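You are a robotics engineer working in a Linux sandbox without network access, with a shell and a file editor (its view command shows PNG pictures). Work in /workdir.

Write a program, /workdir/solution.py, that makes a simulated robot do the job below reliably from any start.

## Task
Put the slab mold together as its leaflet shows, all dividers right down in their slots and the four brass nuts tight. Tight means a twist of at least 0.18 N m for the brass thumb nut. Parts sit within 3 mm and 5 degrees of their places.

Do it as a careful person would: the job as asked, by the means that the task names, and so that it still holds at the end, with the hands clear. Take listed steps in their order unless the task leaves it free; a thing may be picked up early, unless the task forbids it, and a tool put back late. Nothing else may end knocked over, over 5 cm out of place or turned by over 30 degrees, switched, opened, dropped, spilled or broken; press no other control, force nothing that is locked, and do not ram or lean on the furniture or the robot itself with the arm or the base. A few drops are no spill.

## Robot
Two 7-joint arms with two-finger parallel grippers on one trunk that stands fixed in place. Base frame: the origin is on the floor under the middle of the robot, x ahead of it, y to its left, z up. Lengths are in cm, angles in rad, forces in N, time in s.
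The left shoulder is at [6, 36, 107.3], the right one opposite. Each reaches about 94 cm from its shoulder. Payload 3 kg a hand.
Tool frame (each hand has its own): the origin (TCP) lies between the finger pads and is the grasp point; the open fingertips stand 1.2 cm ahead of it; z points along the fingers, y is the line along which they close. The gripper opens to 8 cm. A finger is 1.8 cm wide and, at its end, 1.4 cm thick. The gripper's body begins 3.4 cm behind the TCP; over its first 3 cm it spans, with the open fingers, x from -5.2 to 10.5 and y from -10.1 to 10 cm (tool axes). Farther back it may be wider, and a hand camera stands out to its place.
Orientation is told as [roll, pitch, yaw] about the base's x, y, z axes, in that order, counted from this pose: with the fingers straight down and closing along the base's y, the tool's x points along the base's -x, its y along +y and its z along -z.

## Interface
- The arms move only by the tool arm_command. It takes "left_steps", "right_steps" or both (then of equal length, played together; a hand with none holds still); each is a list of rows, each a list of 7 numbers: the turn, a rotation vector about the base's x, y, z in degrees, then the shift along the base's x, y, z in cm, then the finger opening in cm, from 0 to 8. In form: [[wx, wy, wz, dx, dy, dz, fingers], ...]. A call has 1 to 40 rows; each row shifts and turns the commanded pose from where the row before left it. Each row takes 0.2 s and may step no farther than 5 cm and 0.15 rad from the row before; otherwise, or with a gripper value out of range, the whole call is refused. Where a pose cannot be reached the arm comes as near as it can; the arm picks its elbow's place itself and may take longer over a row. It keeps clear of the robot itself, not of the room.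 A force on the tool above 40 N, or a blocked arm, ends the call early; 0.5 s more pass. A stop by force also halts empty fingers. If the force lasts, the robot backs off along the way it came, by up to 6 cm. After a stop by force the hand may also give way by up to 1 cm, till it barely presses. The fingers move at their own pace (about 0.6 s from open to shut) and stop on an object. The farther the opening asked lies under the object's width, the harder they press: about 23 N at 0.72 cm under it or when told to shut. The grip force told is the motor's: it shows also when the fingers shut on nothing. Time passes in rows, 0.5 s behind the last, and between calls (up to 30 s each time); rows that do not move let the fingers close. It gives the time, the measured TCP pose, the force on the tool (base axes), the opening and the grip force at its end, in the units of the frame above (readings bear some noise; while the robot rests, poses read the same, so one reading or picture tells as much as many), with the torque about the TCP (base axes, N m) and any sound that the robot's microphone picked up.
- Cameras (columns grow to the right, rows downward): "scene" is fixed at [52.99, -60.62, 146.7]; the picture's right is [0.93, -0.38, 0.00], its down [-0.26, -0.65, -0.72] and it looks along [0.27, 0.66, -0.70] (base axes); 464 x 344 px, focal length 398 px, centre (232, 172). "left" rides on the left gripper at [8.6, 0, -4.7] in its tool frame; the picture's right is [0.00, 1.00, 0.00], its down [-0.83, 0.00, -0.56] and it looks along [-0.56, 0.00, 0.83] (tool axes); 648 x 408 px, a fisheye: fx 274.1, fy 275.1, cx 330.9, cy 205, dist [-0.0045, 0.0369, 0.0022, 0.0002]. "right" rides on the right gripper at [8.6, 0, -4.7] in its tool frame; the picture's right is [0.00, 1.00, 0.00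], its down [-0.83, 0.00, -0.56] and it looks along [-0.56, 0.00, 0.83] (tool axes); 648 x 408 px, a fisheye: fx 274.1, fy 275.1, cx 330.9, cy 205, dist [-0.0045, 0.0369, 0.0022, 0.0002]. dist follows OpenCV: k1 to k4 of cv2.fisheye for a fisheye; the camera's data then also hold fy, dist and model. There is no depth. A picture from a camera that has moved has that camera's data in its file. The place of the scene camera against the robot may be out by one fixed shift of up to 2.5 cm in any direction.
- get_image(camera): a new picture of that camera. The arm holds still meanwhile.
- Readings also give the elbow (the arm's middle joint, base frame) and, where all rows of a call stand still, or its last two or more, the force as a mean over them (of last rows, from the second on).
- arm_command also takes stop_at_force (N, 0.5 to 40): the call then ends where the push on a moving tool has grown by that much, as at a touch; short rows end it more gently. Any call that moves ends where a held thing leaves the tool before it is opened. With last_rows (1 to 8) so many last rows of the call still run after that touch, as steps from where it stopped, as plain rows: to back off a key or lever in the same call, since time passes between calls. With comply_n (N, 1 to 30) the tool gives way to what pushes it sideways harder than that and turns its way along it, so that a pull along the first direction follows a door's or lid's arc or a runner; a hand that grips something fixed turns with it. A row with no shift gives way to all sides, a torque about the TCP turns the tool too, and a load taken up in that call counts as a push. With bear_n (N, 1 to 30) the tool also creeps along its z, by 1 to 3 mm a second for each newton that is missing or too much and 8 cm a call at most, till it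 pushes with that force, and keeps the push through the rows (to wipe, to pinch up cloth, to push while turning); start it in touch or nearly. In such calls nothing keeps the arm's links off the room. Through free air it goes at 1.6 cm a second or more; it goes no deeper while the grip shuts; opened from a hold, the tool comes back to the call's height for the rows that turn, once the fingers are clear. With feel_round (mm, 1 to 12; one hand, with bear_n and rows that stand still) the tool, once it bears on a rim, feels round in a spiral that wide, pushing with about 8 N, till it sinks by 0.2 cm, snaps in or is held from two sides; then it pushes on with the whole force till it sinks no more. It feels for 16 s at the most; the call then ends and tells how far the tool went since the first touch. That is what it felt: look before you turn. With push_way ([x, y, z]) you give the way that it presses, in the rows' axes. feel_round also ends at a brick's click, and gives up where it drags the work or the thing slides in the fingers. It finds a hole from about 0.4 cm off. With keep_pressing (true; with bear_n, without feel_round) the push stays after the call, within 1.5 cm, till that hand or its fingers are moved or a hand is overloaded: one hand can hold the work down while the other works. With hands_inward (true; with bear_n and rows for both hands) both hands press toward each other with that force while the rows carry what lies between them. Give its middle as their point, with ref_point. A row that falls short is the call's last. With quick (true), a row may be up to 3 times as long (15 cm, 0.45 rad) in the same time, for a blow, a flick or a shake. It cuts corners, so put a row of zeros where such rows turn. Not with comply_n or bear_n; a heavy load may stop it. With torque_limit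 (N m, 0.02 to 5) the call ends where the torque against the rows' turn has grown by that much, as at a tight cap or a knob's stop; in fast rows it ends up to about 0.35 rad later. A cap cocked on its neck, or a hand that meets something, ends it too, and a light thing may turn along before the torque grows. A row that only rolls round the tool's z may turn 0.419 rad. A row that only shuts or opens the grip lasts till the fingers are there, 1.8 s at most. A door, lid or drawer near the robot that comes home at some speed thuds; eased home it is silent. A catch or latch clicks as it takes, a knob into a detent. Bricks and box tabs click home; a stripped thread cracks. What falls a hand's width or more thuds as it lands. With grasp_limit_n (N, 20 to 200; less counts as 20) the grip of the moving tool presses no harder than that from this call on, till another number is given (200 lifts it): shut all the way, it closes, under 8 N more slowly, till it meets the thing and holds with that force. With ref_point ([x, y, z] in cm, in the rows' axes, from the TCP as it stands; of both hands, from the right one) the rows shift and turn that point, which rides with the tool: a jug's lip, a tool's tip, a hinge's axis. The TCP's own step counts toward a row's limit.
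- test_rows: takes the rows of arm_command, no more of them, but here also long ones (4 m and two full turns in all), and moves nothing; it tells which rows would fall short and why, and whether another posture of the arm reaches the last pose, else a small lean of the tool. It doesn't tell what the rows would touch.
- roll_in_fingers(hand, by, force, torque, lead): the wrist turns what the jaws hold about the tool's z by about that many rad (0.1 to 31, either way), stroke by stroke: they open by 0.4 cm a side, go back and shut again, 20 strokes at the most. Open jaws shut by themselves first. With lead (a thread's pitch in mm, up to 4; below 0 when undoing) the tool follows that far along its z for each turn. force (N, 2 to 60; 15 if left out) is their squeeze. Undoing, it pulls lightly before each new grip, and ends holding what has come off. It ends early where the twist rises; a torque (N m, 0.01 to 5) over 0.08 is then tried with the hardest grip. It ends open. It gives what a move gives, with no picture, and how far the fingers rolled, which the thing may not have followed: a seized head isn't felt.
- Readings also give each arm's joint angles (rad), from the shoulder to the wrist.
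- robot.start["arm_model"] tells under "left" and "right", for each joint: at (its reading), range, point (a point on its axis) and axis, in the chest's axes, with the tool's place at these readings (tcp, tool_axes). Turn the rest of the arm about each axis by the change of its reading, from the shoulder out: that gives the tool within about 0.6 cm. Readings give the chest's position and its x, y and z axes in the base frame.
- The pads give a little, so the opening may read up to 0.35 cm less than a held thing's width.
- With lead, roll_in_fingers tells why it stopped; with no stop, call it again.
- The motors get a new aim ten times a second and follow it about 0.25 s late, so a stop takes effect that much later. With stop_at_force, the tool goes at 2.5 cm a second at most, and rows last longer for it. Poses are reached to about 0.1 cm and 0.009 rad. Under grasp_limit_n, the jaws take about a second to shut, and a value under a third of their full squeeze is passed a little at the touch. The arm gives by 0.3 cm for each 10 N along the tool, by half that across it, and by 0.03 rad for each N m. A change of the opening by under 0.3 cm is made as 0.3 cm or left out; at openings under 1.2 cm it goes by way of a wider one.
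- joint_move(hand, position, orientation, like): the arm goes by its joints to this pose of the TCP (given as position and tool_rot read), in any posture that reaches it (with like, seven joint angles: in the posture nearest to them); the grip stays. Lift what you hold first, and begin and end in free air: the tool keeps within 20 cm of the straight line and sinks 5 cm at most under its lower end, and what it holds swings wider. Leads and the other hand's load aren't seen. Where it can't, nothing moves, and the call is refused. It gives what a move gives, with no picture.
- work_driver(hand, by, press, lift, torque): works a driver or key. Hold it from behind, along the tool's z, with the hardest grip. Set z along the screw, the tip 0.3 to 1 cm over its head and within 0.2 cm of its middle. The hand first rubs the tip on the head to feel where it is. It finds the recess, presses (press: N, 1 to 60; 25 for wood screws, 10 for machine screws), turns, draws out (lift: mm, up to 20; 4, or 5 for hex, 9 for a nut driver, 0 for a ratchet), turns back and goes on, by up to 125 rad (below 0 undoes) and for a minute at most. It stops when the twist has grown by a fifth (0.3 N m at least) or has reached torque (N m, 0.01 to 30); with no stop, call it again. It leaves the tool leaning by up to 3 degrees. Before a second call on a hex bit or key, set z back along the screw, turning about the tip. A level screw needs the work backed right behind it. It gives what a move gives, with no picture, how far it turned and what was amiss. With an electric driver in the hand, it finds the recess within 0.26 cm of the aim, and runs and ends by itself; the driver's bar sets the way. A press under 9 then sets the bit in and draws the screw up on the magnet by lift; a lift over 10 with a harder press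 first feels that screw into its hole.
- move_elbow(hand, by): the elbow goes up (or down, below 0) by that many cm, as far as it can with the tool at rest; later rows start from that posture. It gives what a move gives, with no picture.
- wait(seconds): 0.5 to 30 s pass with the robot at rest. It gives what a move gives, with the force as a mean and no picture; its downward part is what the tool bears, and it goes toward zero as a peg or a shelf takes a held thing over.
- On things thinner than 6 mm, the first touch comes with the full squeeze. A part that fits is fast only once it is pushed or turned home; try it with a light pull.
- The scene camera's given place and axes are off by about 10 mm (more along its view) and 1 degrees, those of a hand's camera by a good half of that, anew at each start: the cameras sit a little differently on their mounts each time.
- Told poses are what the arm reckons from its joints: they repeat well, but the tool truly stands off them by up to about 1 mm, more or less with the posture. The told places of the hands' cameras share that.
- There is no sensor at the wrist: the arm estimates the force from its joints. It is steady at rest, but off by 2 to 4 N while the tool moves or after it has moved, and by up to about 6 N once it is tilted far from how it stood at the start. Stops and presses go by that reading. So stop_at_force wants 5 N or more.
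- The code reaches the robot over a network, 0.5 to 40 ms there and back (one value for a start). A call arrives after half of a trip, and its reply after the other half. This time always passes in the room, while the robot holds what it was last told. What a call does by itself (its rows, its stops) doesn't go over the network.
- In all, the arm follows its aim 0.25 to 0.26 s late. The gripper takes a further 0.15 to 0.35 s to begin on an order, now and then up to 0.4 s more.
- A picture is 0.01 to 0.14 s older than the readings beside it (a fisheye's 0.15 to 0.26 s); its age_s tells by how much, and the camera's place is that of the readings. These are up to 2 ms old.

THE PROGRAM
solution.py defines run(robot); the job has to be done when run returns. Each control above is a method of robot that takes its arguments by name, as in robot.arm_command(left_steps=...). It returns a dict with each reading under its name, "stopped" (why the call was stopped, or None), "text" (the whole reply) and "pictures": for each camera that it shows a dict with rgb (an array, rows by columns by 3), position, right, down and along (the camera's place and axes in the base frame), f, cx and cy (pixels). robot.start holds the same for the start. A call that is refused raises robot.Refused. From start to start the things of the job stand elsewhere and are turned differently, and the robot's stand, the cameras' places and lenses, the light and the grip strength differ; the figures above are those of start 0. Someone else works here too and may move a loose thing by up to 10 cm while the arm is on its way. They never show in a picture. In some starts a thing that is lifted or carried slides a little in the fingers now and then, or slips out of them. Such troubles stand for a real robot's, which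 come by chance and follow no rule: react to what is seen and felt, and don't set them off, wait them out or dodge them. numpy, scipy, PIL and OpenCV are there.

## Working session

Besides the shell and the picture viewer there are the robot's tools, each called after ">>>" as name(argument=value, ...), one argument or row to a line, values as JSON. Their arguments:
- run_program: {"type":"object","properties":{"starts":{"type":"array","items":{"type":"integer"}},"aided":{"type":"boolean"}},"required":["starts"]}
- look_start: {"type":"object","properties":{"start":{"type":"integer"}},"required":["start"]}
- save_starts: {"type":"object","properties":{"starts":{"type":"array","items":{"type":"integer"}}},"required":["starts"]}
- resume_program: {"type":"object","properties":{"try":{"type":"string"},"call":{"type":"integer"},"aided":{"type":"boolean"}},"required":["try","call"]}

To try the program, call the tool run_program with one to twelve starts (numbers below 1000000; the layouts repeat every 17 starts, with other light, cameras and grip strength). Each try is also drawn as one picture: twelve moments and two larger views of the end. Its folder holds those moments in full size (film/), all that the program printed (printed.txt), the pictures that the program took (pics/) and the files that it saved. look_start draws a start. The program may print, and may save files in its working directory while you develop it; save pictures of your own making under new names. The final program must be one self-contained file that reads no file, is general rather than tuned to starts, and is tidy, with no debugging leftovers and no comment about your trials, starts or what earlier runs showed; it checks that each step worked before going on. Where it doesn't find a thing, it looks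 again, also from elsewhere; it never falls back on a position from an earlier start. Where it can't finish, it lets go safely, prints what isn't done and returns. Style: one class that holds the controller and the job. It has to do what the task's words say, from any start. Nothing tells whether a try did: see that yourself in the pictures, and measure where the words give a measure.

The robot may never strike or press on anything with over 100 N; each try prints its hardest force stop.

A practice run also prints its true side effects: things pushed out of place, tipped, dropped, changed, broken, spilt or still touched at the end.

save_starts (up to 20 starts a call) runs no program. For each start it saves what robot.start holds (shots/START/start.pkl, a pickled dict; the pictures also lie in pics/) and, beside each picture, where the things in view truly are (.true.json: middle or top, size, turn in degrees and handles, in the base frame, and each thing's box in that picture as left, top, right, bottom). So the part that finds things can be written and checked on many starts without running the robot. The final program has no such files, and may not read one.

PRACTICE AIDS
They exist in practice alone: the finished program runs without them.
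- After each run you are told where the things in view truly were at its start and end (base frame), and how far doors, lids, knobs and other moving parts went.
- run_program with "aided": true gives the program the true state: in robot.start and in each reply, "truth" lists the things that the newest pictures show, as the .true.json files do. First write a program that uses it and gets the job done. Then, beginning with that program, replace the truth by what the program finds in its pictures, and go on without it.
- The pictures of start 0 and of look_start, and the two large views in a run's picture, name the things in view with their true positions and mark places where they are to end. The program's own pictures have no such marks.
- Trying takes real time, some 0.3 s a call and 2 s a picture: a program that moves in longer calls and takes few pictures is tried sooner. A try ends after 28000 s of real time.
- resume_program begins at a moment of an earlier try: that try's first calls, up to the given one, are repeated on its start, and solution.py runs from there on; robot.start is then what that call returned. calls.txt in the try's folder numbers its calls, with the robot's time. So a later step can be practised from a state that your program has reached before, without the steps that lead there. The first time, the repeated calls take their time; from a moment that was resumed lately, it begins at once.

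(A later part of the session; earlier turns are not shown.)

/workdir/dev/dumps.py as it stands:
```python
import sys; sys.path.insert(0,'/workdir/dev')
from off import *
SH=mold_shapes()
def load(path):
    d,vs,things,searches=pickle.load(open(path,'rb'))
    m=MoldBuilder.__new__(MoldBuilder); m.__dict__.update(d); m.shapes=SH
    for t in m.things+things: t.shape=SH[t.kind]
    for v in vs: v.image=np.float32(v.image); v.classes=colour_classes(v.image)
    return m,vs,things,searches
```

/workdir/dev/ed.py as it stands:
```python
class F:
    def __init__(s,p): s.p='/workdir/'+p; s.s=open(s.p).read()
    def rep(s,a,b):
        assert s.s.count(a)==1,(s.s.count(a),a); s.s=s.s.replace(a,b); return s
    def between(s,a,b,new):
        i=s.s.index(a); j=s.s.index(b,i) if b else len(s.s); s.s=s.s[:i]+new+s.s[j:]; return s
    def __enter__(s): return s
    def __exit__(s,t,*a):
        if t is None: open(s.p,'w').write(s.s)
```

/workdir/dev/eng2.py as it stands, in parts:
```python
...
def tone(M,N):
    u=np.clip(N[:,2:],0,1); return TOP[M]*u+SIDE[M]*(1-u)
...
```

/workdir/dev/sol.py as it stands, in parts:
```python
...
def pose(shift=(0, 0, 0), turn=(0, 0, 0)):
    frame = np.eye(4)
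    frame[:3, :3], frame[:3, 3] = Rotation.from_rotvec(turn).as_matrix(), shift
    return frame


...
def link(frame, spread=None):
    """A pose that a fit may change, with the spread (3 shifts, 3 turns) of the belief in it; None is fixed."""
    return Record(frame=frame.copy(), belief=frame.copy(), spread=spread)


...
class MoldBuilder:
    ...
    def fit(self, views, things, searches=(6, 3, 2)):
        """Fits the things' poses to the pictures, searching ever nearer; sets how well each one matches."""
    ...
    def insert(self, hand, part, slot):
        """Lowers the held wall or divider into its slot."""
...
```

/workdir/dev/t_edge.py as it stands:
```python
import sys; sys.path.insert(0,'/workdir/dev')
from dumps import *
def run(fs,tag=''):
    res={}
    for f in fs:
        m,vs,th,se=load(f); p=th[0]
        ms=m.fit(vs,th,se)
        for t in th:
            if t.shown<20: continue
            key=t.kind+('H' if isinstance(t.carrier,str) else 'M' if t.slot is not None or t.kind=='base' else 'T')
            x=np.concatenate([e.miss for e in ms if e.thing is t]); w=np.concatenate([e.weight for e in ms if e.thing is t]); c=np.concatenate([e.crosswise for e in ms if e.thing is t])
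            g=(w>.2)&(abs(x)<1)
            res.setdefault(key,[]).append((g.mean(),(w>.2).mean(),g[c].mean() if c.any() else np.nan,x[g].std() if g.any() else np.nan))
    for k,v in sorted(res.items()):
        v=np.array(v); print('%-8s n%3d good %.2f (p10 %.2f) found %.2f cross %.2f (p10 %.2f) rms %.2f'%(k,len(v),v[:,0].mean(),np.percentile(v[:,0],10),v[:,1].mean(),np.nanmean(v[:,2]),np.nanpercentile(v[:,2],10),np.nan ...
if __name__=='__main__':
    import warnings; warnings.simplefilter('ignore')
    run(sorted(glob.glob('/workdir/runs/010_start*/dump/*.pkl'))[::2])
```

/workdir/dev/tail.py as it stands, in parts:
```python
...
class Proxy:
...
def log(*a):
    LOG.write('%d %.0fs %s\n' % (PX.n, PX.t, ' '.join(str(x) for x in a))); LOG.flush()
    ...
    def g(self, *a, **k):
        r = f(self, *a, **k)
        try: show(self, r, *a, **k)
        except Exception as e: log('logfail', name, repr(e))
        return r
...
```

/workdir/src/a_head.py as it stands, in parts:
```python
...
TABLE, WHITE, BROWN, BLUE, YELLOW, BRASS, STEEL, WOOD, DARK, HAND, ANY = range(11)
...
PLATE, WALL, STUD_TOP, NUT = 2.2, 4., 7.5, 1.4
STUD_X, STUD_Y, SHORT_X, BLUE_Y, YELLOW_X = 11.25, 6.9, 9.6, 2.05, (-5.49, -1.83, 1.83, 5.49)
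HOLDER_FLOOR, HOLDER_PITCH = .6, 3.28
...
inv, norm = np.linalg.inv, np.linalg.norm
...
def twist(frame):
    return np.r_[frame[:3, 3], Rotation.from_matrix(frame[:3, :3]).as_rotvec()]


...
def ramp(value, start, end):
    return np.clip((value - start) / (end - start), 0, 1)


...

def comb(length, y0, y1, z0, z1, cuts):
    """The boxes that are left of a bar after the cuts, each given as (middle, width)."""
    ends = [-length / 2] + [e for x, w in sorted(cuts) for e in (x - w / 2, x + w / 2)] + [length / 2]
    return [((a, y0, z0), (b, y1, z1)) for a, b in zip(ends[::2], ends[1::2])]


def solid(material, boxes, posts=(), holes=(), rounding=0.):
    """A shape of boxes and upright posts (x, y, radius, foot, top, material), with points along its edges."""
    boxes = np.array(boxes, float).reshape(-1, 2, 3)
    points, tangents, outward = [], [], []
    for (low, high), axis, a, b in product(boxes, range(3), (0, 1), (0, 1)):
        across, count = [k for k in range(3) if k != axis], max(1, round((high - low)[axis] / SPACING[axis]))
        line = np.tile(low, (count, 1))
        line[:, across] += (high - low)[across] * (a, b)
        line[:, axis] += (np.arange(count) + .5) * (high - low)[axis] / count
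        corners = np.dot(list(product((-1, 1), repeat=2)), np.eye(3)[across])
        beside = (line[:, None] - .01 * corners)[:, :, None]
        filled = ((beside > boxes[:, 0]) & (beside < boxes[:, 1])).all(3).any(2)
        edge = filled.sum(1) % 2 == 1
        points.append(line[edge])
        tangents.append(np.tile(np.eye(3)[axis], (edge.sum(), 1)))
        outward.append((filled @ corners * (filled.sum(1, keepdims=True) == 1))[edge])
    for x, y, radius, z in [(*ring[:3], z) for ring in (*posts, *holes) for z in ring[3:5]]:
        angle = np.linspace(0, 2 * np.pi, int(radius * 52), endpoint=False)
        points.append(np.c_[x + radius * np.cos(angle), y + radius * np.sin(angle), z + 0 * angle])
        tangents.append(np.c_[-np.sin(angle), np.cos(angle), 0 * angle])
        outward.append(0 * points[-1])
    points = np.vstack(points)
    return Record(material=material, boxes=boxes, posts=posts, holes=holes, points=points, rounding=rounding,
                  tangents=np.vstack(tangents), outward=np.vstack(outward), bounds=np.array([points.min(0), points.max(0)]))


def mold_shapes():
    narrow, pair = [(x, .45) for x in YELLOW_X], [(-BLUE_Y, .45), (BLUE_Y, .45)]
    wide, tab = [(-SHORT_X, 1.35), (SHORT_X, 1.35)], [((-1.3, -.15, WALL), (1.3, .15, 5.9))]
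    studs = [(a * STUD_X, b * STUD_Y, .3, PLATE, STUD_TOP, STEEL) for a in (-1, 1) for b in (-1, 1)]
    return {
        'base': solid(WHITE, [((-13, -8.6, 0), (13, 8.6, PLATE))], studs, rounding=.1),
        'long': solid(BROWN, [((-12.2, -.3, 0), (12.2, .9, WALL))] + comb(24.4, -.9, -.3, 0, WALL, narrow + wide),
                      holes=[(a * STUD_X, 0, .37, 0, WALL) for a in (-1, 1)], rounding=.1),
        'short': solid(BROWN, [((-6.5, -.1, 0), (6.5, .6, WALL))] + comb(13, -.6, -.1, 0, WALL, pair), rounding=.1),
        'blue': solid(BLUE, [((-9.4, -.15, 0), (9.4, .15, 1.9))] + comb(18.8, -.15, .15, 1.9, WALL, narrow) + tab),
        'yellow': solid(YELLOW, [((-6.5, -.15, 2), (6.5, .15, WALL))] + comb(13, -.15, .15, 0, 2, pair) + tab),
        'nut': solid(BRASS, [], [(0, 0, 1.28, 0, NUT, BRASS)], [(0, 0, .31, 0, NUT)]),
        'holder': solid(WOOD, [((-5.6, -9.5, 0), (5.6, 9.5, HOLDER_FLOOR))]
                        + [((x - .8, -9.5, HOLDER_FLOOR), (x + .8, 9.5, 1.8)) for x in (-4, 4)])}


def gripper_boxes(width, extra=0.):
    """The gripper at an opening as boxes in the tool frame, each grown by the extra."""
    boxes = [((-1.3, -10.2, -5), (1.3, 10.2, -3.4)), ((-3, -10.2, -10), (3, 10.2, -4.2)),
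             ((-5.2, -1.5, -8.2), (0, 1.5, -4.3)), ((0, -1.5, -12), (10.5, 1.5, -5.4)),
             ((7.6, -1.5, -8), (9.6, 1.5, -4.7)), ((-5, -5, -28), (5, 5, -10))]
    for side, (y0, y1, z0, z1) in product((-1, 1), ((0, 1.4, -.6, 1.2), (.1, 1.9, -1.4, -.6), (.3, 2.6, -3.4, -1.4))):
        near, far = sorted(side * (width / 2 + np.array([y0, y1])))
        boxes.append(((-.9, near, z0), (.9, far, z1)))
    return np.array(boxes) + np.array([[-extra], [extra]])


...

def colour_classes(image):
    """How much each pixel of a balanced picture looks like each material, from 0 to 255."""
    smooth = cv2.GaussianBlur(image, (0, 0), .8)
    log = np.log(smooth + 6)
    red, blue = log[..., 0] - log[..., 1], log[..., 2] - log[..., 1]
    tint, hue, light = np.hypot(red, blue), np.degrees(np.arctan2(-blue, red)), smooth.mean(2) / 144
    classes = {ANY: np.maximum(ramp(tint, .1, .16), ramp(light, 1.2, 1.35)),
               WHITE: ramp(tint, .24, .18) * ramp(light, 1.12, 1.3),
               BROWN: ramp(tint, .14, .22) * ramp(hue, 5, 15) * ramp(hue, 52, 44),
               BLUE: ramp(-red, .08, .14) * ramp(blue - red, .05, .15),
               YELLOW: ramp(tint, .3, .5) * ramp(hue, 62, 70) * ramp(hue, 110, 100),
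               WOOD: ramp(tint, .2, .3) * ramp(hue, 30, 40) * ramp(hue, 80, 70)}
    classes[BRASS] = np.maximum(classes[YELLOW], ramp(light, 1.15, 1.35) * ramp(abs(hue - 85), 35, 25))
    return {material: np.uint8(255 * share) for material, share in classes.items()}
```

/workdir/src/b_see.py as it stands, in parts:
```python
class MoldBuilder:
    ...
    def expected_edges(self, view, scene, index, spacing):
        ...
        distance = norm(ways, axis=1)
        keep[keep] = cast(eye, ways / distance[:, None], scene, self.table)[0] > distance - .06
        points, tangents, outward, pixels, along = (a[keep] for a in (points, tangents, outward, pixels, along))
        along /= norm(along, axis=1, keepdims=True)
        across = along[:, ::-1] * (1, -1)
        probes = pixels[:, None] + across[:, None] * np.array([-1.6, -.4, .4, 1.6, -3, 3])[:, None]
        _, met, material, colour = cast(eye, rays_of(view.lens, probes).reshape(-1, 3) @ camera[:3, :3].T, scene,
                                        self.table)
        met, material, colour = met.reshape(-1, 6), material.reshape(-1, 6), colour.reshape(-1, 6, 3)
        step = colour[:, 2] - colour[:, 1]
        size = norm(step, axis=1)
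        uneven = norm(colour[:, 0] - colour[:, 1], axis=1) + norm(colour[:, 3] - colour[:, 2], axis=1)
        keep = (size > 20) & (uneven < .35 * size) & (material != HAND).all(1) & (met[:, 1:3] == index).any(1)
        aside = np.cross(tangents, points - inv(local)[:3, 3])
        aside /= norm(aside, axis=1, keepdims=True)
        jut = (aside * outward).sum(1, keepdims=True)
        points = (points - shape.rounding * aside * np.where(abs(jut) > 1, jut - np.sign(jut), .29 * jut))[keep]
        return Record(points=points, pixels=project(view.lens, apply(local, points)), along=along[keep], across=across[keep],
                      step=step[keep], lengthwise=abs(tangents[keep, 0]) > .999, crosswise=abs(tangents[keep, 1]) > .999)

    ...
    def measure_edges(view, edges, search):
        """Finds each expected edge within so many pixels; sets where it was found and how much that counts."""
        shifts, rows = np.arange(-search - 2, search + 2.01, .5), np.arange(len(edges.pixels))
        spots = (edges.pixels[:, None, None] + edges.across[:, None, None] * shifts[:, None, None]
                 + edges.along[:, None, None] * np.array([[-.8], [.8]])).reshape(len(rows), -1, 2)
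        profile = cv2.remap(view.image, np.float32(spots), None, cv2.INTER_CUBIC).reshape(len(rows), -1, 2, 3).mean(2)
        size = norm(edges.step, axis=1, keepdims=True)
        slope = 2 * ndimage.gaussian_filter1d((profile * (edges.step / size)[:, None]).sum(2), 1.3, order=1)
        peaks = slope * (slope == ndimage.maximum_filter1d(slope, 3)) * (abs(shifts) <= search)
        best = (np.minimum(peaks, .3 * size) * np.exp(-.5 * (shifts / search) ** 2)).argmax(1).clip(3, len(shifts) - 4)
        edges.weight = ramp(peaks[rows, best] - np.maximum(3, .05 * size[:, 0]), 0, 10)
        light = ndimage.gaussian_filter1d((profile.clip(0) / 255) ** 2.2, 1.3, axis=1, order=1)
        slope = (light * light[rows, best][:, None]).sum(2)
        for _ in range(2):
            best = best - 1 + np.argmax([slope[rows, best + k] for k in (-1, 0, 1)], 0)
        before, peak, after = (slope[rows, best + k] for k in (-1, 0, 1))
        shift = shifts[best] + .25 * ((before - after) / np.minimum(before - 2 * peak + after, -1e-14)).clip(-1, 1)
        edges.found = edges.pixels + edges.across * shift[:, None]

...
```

View /workdir/v/a.png

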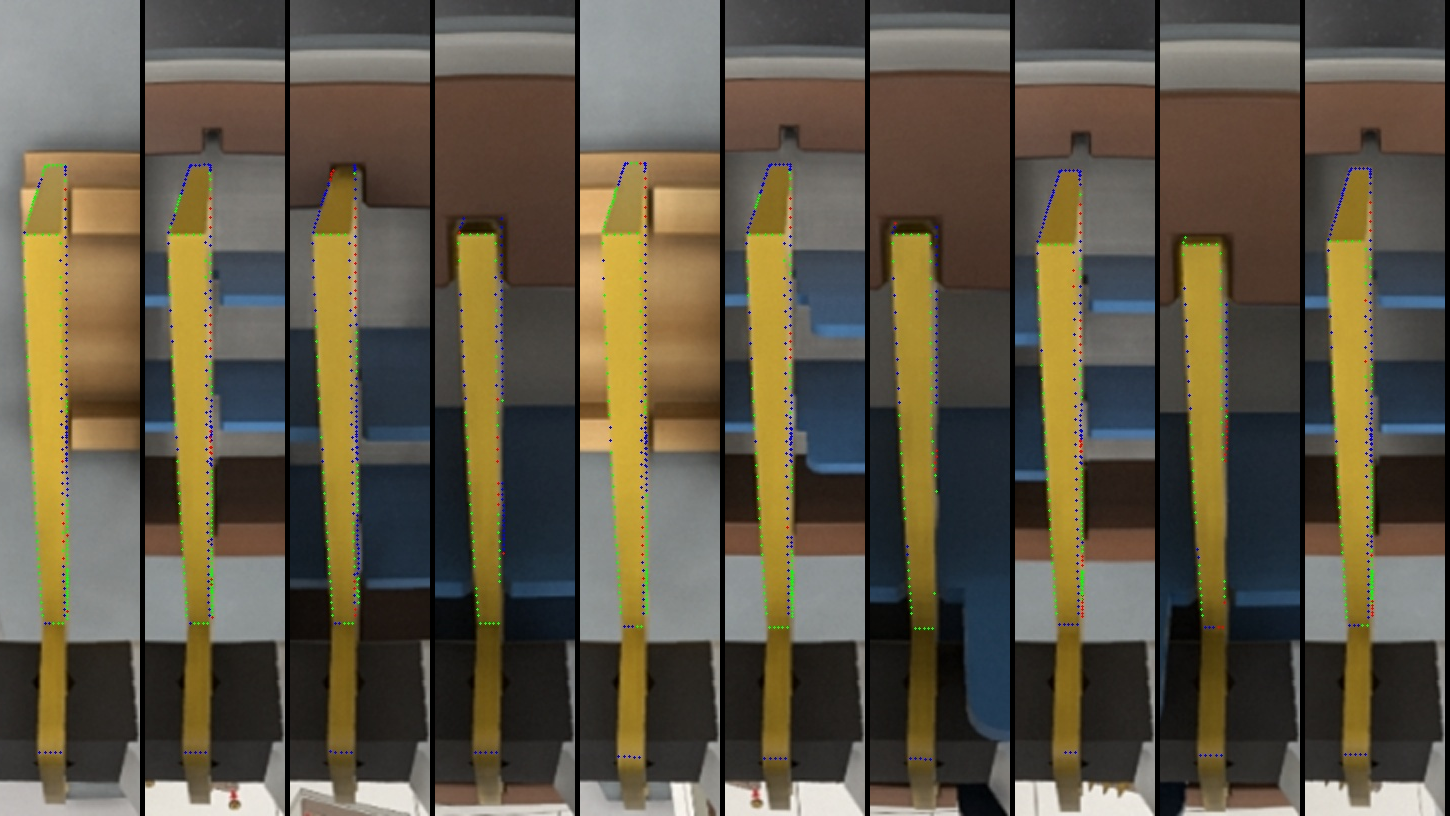

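```bash
cd /workdir && export OMP_NUM_THREADS=1 && python3 - <<'E'
import sys; sys.path.insert(0,'dev')
from ed import F
with F('src/a_head.py') as f:
    f.rep('''def colour_classes(''','''def tone(colour):
    """Colours on a scale on which a shadow shifts all three channels alike."""
    return np.log(np.maximum(colour, 0) + P['off'])


P = dict(off=15, lum=.2, lo=.02, span=.04, cap=.3, size=.15, rel=.03)


def colour_classes(''')
with F('src/b_see.py') as f:
    f.rep("colour.reshape(-1, 6, 3)","tone(colour).reshape(-1, 6, 3)")
    f.rep("keep = (size > 20)","keep = (size > P['size'])")
    f.rep('''        size = norm(edges.step, axis=1, keepdims=True)
        slope = 2 * ndimage.gaussian_filter1d((profile * (edges.step / size)[:, None]).sum(2), 1.3, order=1)
''','''        way = edges.step - (1 - P['lum']) * edges.step.mean(1, keepdims=True)
        way /= norm(way, axis=1, keepdims=True)
        size = (edges.step * way).sum(1, keepdims=True)
        slope = 2 * ndimage.gaussian_filter1d((tone(profile) * way[:, None]).sum(2), 1.3, order=1)
''')
    f.rep("np.minimum(peaks, .3 * size)","np.minimum(peaks, P['cap'] * size)")
    f.rep("ramp(peaks[rows, best] - np.maximum(3, .05 * size[:, 0]), 0, 10)","ramp(peaks[rows, best] - np.maximum(P['lo'], P['rel'] * size[:, 0]), 0, P['span'])")
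E
cat > /tmp/t.py <<'E'
import sys; sys.path.insert(0,'/workdir/dev')
from t_edge import *
import warnings; warnings.simplefilter('ignore')
fs=sorted(glob.glob('/workdir/runs/010_start*/dump/*.pkl'))[::2]
for ch in eval(sys.argv[1]):
    old=dict(P); P.update(ch); print(ch); run(fs); P.update(old)
E
python3 /tmp/t.py "[{}]" > /tmp/o1 & python3 /tmp/t.py "[dict(lum=.1)]" > /tmp/o2; wait; paste /tmp/o1 /tmp/o2 | sed 's/found/f/g;s/cross/x/g;s/good/g/g'
```

```text
{}	{'lum': 0.1}
baseM    n 23 g 0.77 (p10 0.53) f 0.92 x 0.99 (p10 0.97) rms 0.32	baseM    n 23 g 0.77 (p10 0.53) f 0.91 x 0.99 (p10 0.97) rms 0.33
blueH    n 15 g 0.69 (p10 0.52) f 0.84 x 0.55 (p10 0.44) rms 0.39	blueH    n 15 g 0.71 (p10 0.54) f 0.86 x 0.56 (p10 0.47) rms 0.40
blueM    n  9 g 0.80 (p10 0.75) f 0.86 x 0.49 (p10 0.40) rms 0.34	blueM    n  9 g 0.83 (p10 0.78) f 0.90 x 0.50 (p10 0.39) rms 0.35
blueT    n  5 g 0.84 (p10 0.75) f 0.94 x 0.61 (p10 0.49) rms 0.36	blueT    n  5 g 0.88 (p10 0.82) f 0.97 x 0.61 (p10 0.48) rms 0.33
longH    n 15 g 0.78 (p10 0.71) f 0.90 x 0.73 (p10 0.66) rms 0.40	longH    n 15 g 0.80 (p10 0.73) f 0.90 x 0.73 (p10 0.65) rms 0.42
longM    n 37 g 0.93 (p10 0.86) f 0.97 x 0.91 (p10 0.85) rms 0.31	longM    n 37 g 0.93 (p10 0.88) f 0.98 x 0.91 (p10 0.85) rms 0.31
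longT    n  6 g 0.84 (p10 0.80) f 0.92 x 0.77 (p10 0.69) rms 0.43	longT    n  6 g 0.85 (p10 0.80) f 0.94 x 0.79 (p10 0.69) rms 0.44
shortH   n 19 g 0.85 (p10 0.74) f 0.95 x 0.82 (p10 0.75) rms 0.33	shortH   n 19 g 0.85 (p10 0.76) f 0.94 x 0.82 (p10 0.75) rms 0.33
shortM   n 24 g 0.94 (p10 0.89) f 0.98 x 0.94 (p10 0.89) rms 0.31	shortM   n 24 g 0.94 (p10 0.90) f 0.99 x 0.94 (p10 0.89) rms 0.31
shortT   n 11 g 0.89 (p10 0.82) f 0.98 x 0.80 (p10 0.63) rms 0.42	shortT   n 11 g 0.89 (p10 0.85) f 0.98 x 0.81 (p10 0.63) rms 0.41
yellowH  n  8 g 0.59 (p10 0.52) f 0.67 x 0.67 (p10 0.62) rms 0.40	yellowH  n  8 g 0.60 (p10 0.54) f 0.72 x 0.66 (p10 0.54) rms 0.39
yellowM  n  6 g 0.82 (p10 0.80) f 0.87 x 0.47 (p10 0.30) rms 0.31	yellowM  n  6 g 0.86 (p10 0.81) f 0.91 x 0.36 (p10 0.31) rms 0.33
yellowT  n  4 g 0.88 (p10 0.86) f 0.93 x 0.70 (p10 0.61) rms 0.33	yellowT  n  4 g 0.88 (p10 0.87) f 0.94 x 0.61 (p10 0.50) rms 0.38
```

```bash
cd /workdir && export OMP_NUM_THREADS=1 && cat > /tmp/t.py <<'E'
import sys; sys.path.insert(0,'/workdir/dev')
from dumps import *
import warnings; warnings.simplefilter('ignore')
fs=sorted(glob.glob('/workdir/runs/010_start*/dump/*.pkl'))[::3]
for ch in eval(sys.argv[1]):
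    old=dict(P); P.update(ch); a=[];b=[];r=[]
    for f in fs:
        for null in (0,1):
            m,vs,th,se=load(f); p=th[0]
            if p.kind=='base' and null: continue
            if null: p.link.frame=p.link.frame@pose((0,2.4,0)); p.link.belief=p.link.belief@pose((0,2.4,0))
            ms=m.fit(vs,th,se)
            x=np.concatenate([e.miss for e in ms]+[[9]]); w=np.concatenate([e.weight for e in ms]+[[0]]); g=(w>.2)&(abs(x)<1)
            (b if null else a).append(g.mean())
            if not null: r.append(x[g].std())
    print(ch,'true %.3f p10 %.2f min %.2f rms %.3f | null %.2f p90 %.2f max %.2f'%(np.mean(a),np.percentile(a,10),min(a),np.mean(r),np.mean(b),np.percentile(b,90),max(b))); P.update(old)
E
python3 /tmp/t.py "[dict(lum=.12),dict(lum=.12,lo=.03),dict(lum=.12,lo=.012),dict(lum=.12,off=30,lo=.015,span=.03)]" > /tmp/o1 & python3 /tmp/t.py "[dict(lum=.12,cap=.15),dict(lum=.12,rel=.08),dict(lum=.12,size=.3),dict(lum=.05)]" > /tmp/o2; wait; cat /tmp/o1 /tmp/o2
```

```text
{'lum': 0.12} true 0.807 p10 0.59 min 0.35 rms 0.359 | null 0.08 p90 0.13 max 0.49
{'lum': 0.12, 'lo': 0.03} true 0.805 p10 0.59 min 0.34 rms 0.358 | null 0.07 p90 0.11 max 0.46
{'lum': 0.12, 'lo': 0.012} true 0.808 p10 0.59 min 0.35 rms 0.359 | null 0.08 p90 0.13 max 0.50
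{'lum': 0.12, 'off': 30, 'lo': 0.015, 'span': 0.03} true 0.809 p10 0.59 min 0.37 rms 0.355 | null 0.08 p90 0.14 max 0.50
{'lum': 0.12, 'cap': 0.15} true 0.810 p10 0.57 min 0.34 rms 0.358 | null 0.08 p90 0.14 max 0.49
{'lum': 0.12, 'rel': 0.08} true 0.776 p10 0.56 min 0.31 rms 0.351 | null 0.05 p90 0.13 max 0.33
{'lum': 0.12, 'size': 0.3} true 0.811 p10 0.59 min 0.35 rms 0.358 | null 0.08 p90 0.13 max 0.49
{'lum': 0.05} true 0.815 p10 0.61 min 0.39 rms 0.365 | null 0.07 p90 0.13 max 0.42
```

```bash
cd /workdir && export OMP_NUM_THREADS=1 && python3 - <<'E'
import sys; sys.path.insert(0,'dev')
from ed import F
with F('src/a_head.py') as f:
    f.rep("np.maximum(colour, 0) + P['off'])","np.maximum(colour, 0) + 25)")
    f.rep("P = dict(off=15, lum=.2, lo=.02, span=.04, cap=.3, size=.15, rel=.03)\n\n\n","")
    f.rep('''def solid(material, boxes, posts=(), holes=(), rounding=0.):
    """A shape of boxes and upright posts (x, y, radius, foot, top, material), with points along its edges."""
    boxes = np.array(boxes, float).reshape(-1, 2, 3)
    points, tangents, outward = [], [], []
    for (low, high), axis, a, b in product(boxes, range(3), (0, 1), (0, 1)):
''','''def solid(material, sharp, blunt=(), posts=(), holes=(), rounding=0.):
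    """A shape of boxes and upright posts (x, y, radius, foot, top, material), with points along its edges.

    The blunt boxes stand for chamfered or rounded parts: their crosswise edges don't show.
    """
    boxes = np.array([*sharp, *blunt], float).reshape(-1, 2, 3)
    points, tangents, outward = [], [], []
    for (number, (low, high)), axis, a, b in product(enumerate(boxes), range(3), (0, 1), (0, 1)):
        if axis == 1 and number >= len(sharp):
            continue
''')
    f.between("def mold_shapes():","def gripper_boxes",'''def mold_shapes(c=.15, w=.45, r=1.3, z0=.4, rh=.34, top=1.4):
    narrow, pair = [(x, .45) for x in YELLOW_X], [(-BLUE_Y, .45), (BLUE_Y, .45)]
    wide, mouths = [(-SHORT_X, 1.35), (SHORT_X, 1.35)], [(x, w + 2 * c) for x in YELLOW_X]
    tab, tab_top = comb(2.6, -.15, .15, WALL, 5.4), comb(2.6, -.15, .15, 5.4, 5.9)
    studs = [(a * STUD_X, b * STUD_Y, .3, PLATE, STUD_TOP, STEEL) for a in (-1, 1) for b in (-1, 1)]
    return {
        'base': solid(WHITE, comb(26, -8.6, 8.6, 0, PLATE), posts=studs, rounding=.1),
        'long': solid(BROWN, comb(24.4, -.3, .9, 0, WALL) + comb(24.4, -.9, -.3, 0, WALL, narrow + wide),
                      holes=[(a * STUD_X, 0, .37, 0, WALL) for a in (-1, 1)], rounding=.1),
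        'short': solid(BROWN, comb(13, -.1, .6, 0, WALL) + comb(13, -.6, -.1, 0, WALL, pair), rounding=.1),
        'blue': solid(BLUE, comb(18.8, -.15, .15, 0, 1.9) + comb(18.8, -.15, .15, 1.9, 4 - c, [(x, w) for x in YELLOW_X])
                      + comb(18.8, -.15, .15, 4 - c, WALL, [(0, 18)]) + tab,
                      comb(18, -.15, .15, 4 - c, WALL, mouths) + tab_top),
        'yellow': solid(YELLOW, comb(13, -.15, .15, 2, WALL) + comb(13, -.15, .15, 0, 2, pair) + tab, tab_top),
        'nut': solid(BRASS, [], posts=[(0, 0, r, z0, top, BRASS)], holes=[(0, 0, rh, z0, top)]),
        'holder': solid(WOOD, comb(11.2, -9.5, 9.5, 0, HOLDER_FLOOR) + comb(9.6, -9.5, 9.5, HOLDER_FLOOR, 1.8, [(0, 6.4)]))}


''')
    f.rep("def comb(length, y0, y1, z0, z1, cuts):","def comb(length, y0, y1, z0, z1, cuts=()):")
with F('src/b_see.py') as f:
    f.rep("P['size']",".2").rep("(1 - P['lum'])",".9").rep("P['cap']",".25").rep("P['lo']",".018").rep("P['rel']",".04").rep("P['span']",".03")
E
cat > /tmp/t.py <<'E'
import sys; sys.path.insert(0,'/workdir/dev')
from dumps import *
import dumps, warnings; warnings.simplefilter('ignore')
fs=[f for f in sorted(glob.glob('/workdir/runs/01[01]_start*/dump/*.pkl'))]
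def pick(kind):
    out=[]
    for f in fs:
        m,vs,th,se=load(f)
        if th[0].kind==kind and th[0].carrier is not m.base: out.append(f)
    return out
kind=sys.argv[1]; G=pick(kind)
if kind=='blue': G=[g for g in G if 'start8' not in g or int(g[-8:-4])<412]
for ch in eval(sys.argv[2]):
    dumps.SH=mold_shapes(**ch); a=[];o=[]
    for f in G:
        m,vs,th,se=load(f); p=th[0]
        if p.carrier is None: p.link.spread=(.5,.5,.02,.006 if kind=='nut' else .02,.003,.05); p.link.belief[2,3]=m.table+.6*(kind=='blue')
        ms=m.fit(vs,th,(6,3,2))
        x,w,c=[np.concatenate([getattr(e,k) for e in ms]) for k in ('miss','weight','crosswise')]; g=(w>.2)&(abs(x)<1)
        a.append((g.mean(),g[c].mean() if c.any() else 0,np.minimum(abs(x[(w>.2)&(c|(kind=='nut'))]),2).mean()))
        o.append(twist(inv(p.link.belief)@p.link.frame)[[0,2]] if p.carrier else p.link.frame[:3,3])
    print(ch,np.mean(a,0).round(3),*(o if kind=='nut' else []))
E
python3 /tmp/t.py blue "[dict(c=c,w=w) for c in (.05,.1,.15,.2) for w in (.42,.46,.5,.55)]" > /tmp/o1 & python3 /tmp/t.py nut "[dict(r=r,z0=z0,top=t) for r in (1.2,1.25,1.3) for z0 in (.2,.4,.6) for t in (1.3,1.4)]" > /tmp/o2; wait; cat /tmp/o1 /tmp/o2
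```

```text
{'c': 0.05, 'w': 0.42} [0.81 0.79 0.5 ]
{'c': 0.05, 'w': 0.46} [0.8  0.76 0.41]
{'c': 0.05, 'w': 0.5} [0.79 0.61 0.59]
{'c': 0.05, 'w': 0.55} [0.78 0.6  0.32]
{'c': 0.1, 'w': 0.42} [0.79 0.69 0.51]
{'c': 0.1, 'w': 0.46} [0.78 0.61 0.75]
{'c': 0.1, 'w': 0.5} [0.77 0.51 0.84]
{'c': 0.1, 'w': 0.55} [0.77 0.52 0.69]
{'c': 0.15, 'w': 0.42} [0.79 0.69 0.51]
{'c': 0.15, 'w': 0.46} [0.78 0.6  0.6 ]
{'c': 0.15, 'w': 0.5} [0.77 0.5  0.63]
{'c': 0.15, 'w': 0.55} [0.76 0.48 0.59]
{'c': 0.2, 'w': 0.42} [0.79 0.62 0.59]
{'c': 0.2, 'w': 0.46} [0.79 0.66 0.51]
{'c': 0.2, 'w': 0.5} [0.8  0.54 0.65]
{'c': 0.2, 'w': 0.55} [0.79 0.6  0.39]
{'r': 1.2, 'z0': 0.2, 'top': 1.3} [0.76 0.9  0.43] [65.68 29.35 73.87] [65.84 29.12 73.9 ] [ 0.06 -0.09] [ 0.05 -0.08] [ 0.01 -0.06]
{'r': 1.2, 'z0': 0.2, 'top': 1.4} [0.68 1.   0.48] [65.66 29.4  73.86] [65.77 29.25 73.89] [-0.15  0.11] [ 0.14 -0.03] [-0.11  0.09]
{'r': 1.2, 'z0': 0.4, 'top': 1.3} [0.59 0.9  0.72] [65.68 29.37 73.87] [65.81 29.28 73.91] [ 0.45 -0.29] [ 0.11 -0.11] [ 0.42 -0.27]
{'r': 1.2, 'z0': 0.4, 'top': 1.4} [0.76 0.95 0.41] [65.65 29.42 73.87] [65.73 29.32 73.92] [ 0.26 -0.1 ] [ 0.21 -0.07] [ 0.23 -0.08]
{'r': 1.2, 'z0': 0.6, 'top': 1.3} [0.56 0.9  0.67] [65.68 29.36 73.87] [65.86 29.18 73.9 ] [ 0.09 -0.1 ] [ 0.08 -0.1 ] [ 0.25 -0.16]
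{'r': 1.2, 'z0': 0.6, 'top': 1.4} [0.61 0.85 0.73] [65.65 29.42 73.87] [65.75 29.33 73.91] [ 0.26 -0.1 ] [ 0.16 -0.04] [ 0.62 -0.27]
{'r': 1.25, 'z0': 0.2, 'top': 1.3} [0.76 0.4  0.46] [65.72 29.35 73.85] [65.89 29.09 73.86] [-0.13  0.03] [-0.06 -0.  ] [-0.17  0.06]
{'r': 1.25, 'z0': 0.2, 'top': 1.4} [0.65 0.4  0.54] [65.68 29.38 73.85] [65.8  29.24 73.85] [-0.18  0.15] [-0.    0.06] [-0.24  0.19]
{'r': 1.25, 'z0': 0.4, 'top': 1.3} [0.68 0.4  0.67] [65.68 29.37 73.85] [65.79 29.24 73.92] [ 0.28 -0.18] [ 0.1  -0.08] [ 0.24 -0.15]
{'r': 1.25, 'z0': 0.4, 'top': 1.4} [0.78 0.4  0.48] [65.67 29.4  73.85] [65.79 29.24 73.86] [0.09 0.01] [0.06 0.03] [0.05 0.03]
{'r': 1.25, 'z0': 0.6, 'top': 1.3} [0.56 0.4  0.72] [65.68 29.37 73.85] [65.85 29.17 73.89] [ 0.07 -0.07] [-0.03 -0.01] [ 0.26 -0.15]
{'r': 1.25, 'z0': 0.6, 'top': 1.4} [0.63 0.4  0.74] [65.64 29.43 73.85] [65.67 29.4  73.91] [ 0.5  -0.19] [ 0.13 -0.  ] [ 0.46 -0.17]
{'r': 1.3, 'z0': 0.2, 'top': 1.3} [0.64 0.7  0.66] [65.77 29.3  73.86] [65.91 29.07 73.83] [-0.29  0.14] [-0.1   0.04] [-0.28  0.13]
{'r': 1.3, 'z0': 0.2, 'top': 1.4} [0.54 1.   0.72] [65.63 29.3  73.86] [65.77 29.24 73.84] [-0.38  0.28] [0.03 0.07] [-0.07  0.11]
{'r': 1.3, 'z0': 0.4, 'top': 1.3} [0.62 0.6  0.77] [65.75 29.36 73.85] [65.82 29.18 73.88] [ 0.13 -0.07] [ 0.08 -0.04] [ 0.08 -0.05]
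{'r': 1.3, 'z0': 0.4, 'top': 1.4} [0.67 0.7  0.67] [65.75 29.36 73.86] [65.84 29.17 73.81] [-0.07  0.11] [-0.04  0.1 ] [-0.1   0.13]
{'r': 1.3, 'z0': 0.6, 'top': 1.3} [0.5  0.9  0.86] [65.6  29.39 73.86] [65.76 29.23 73.89] [ 0.18 -0.09] [ 0.05 -0.03] [ 0.15 -0.08]
{'r': 1.3, 'z0': 0.6, 'top': 1.4} [0.59 1.   0.78] [65.6  29.39 73.86] [65.71 29.34 73.88] [ 0.33 -0.09] [0.17 0.  ] [ 0.32 -0.08]
```

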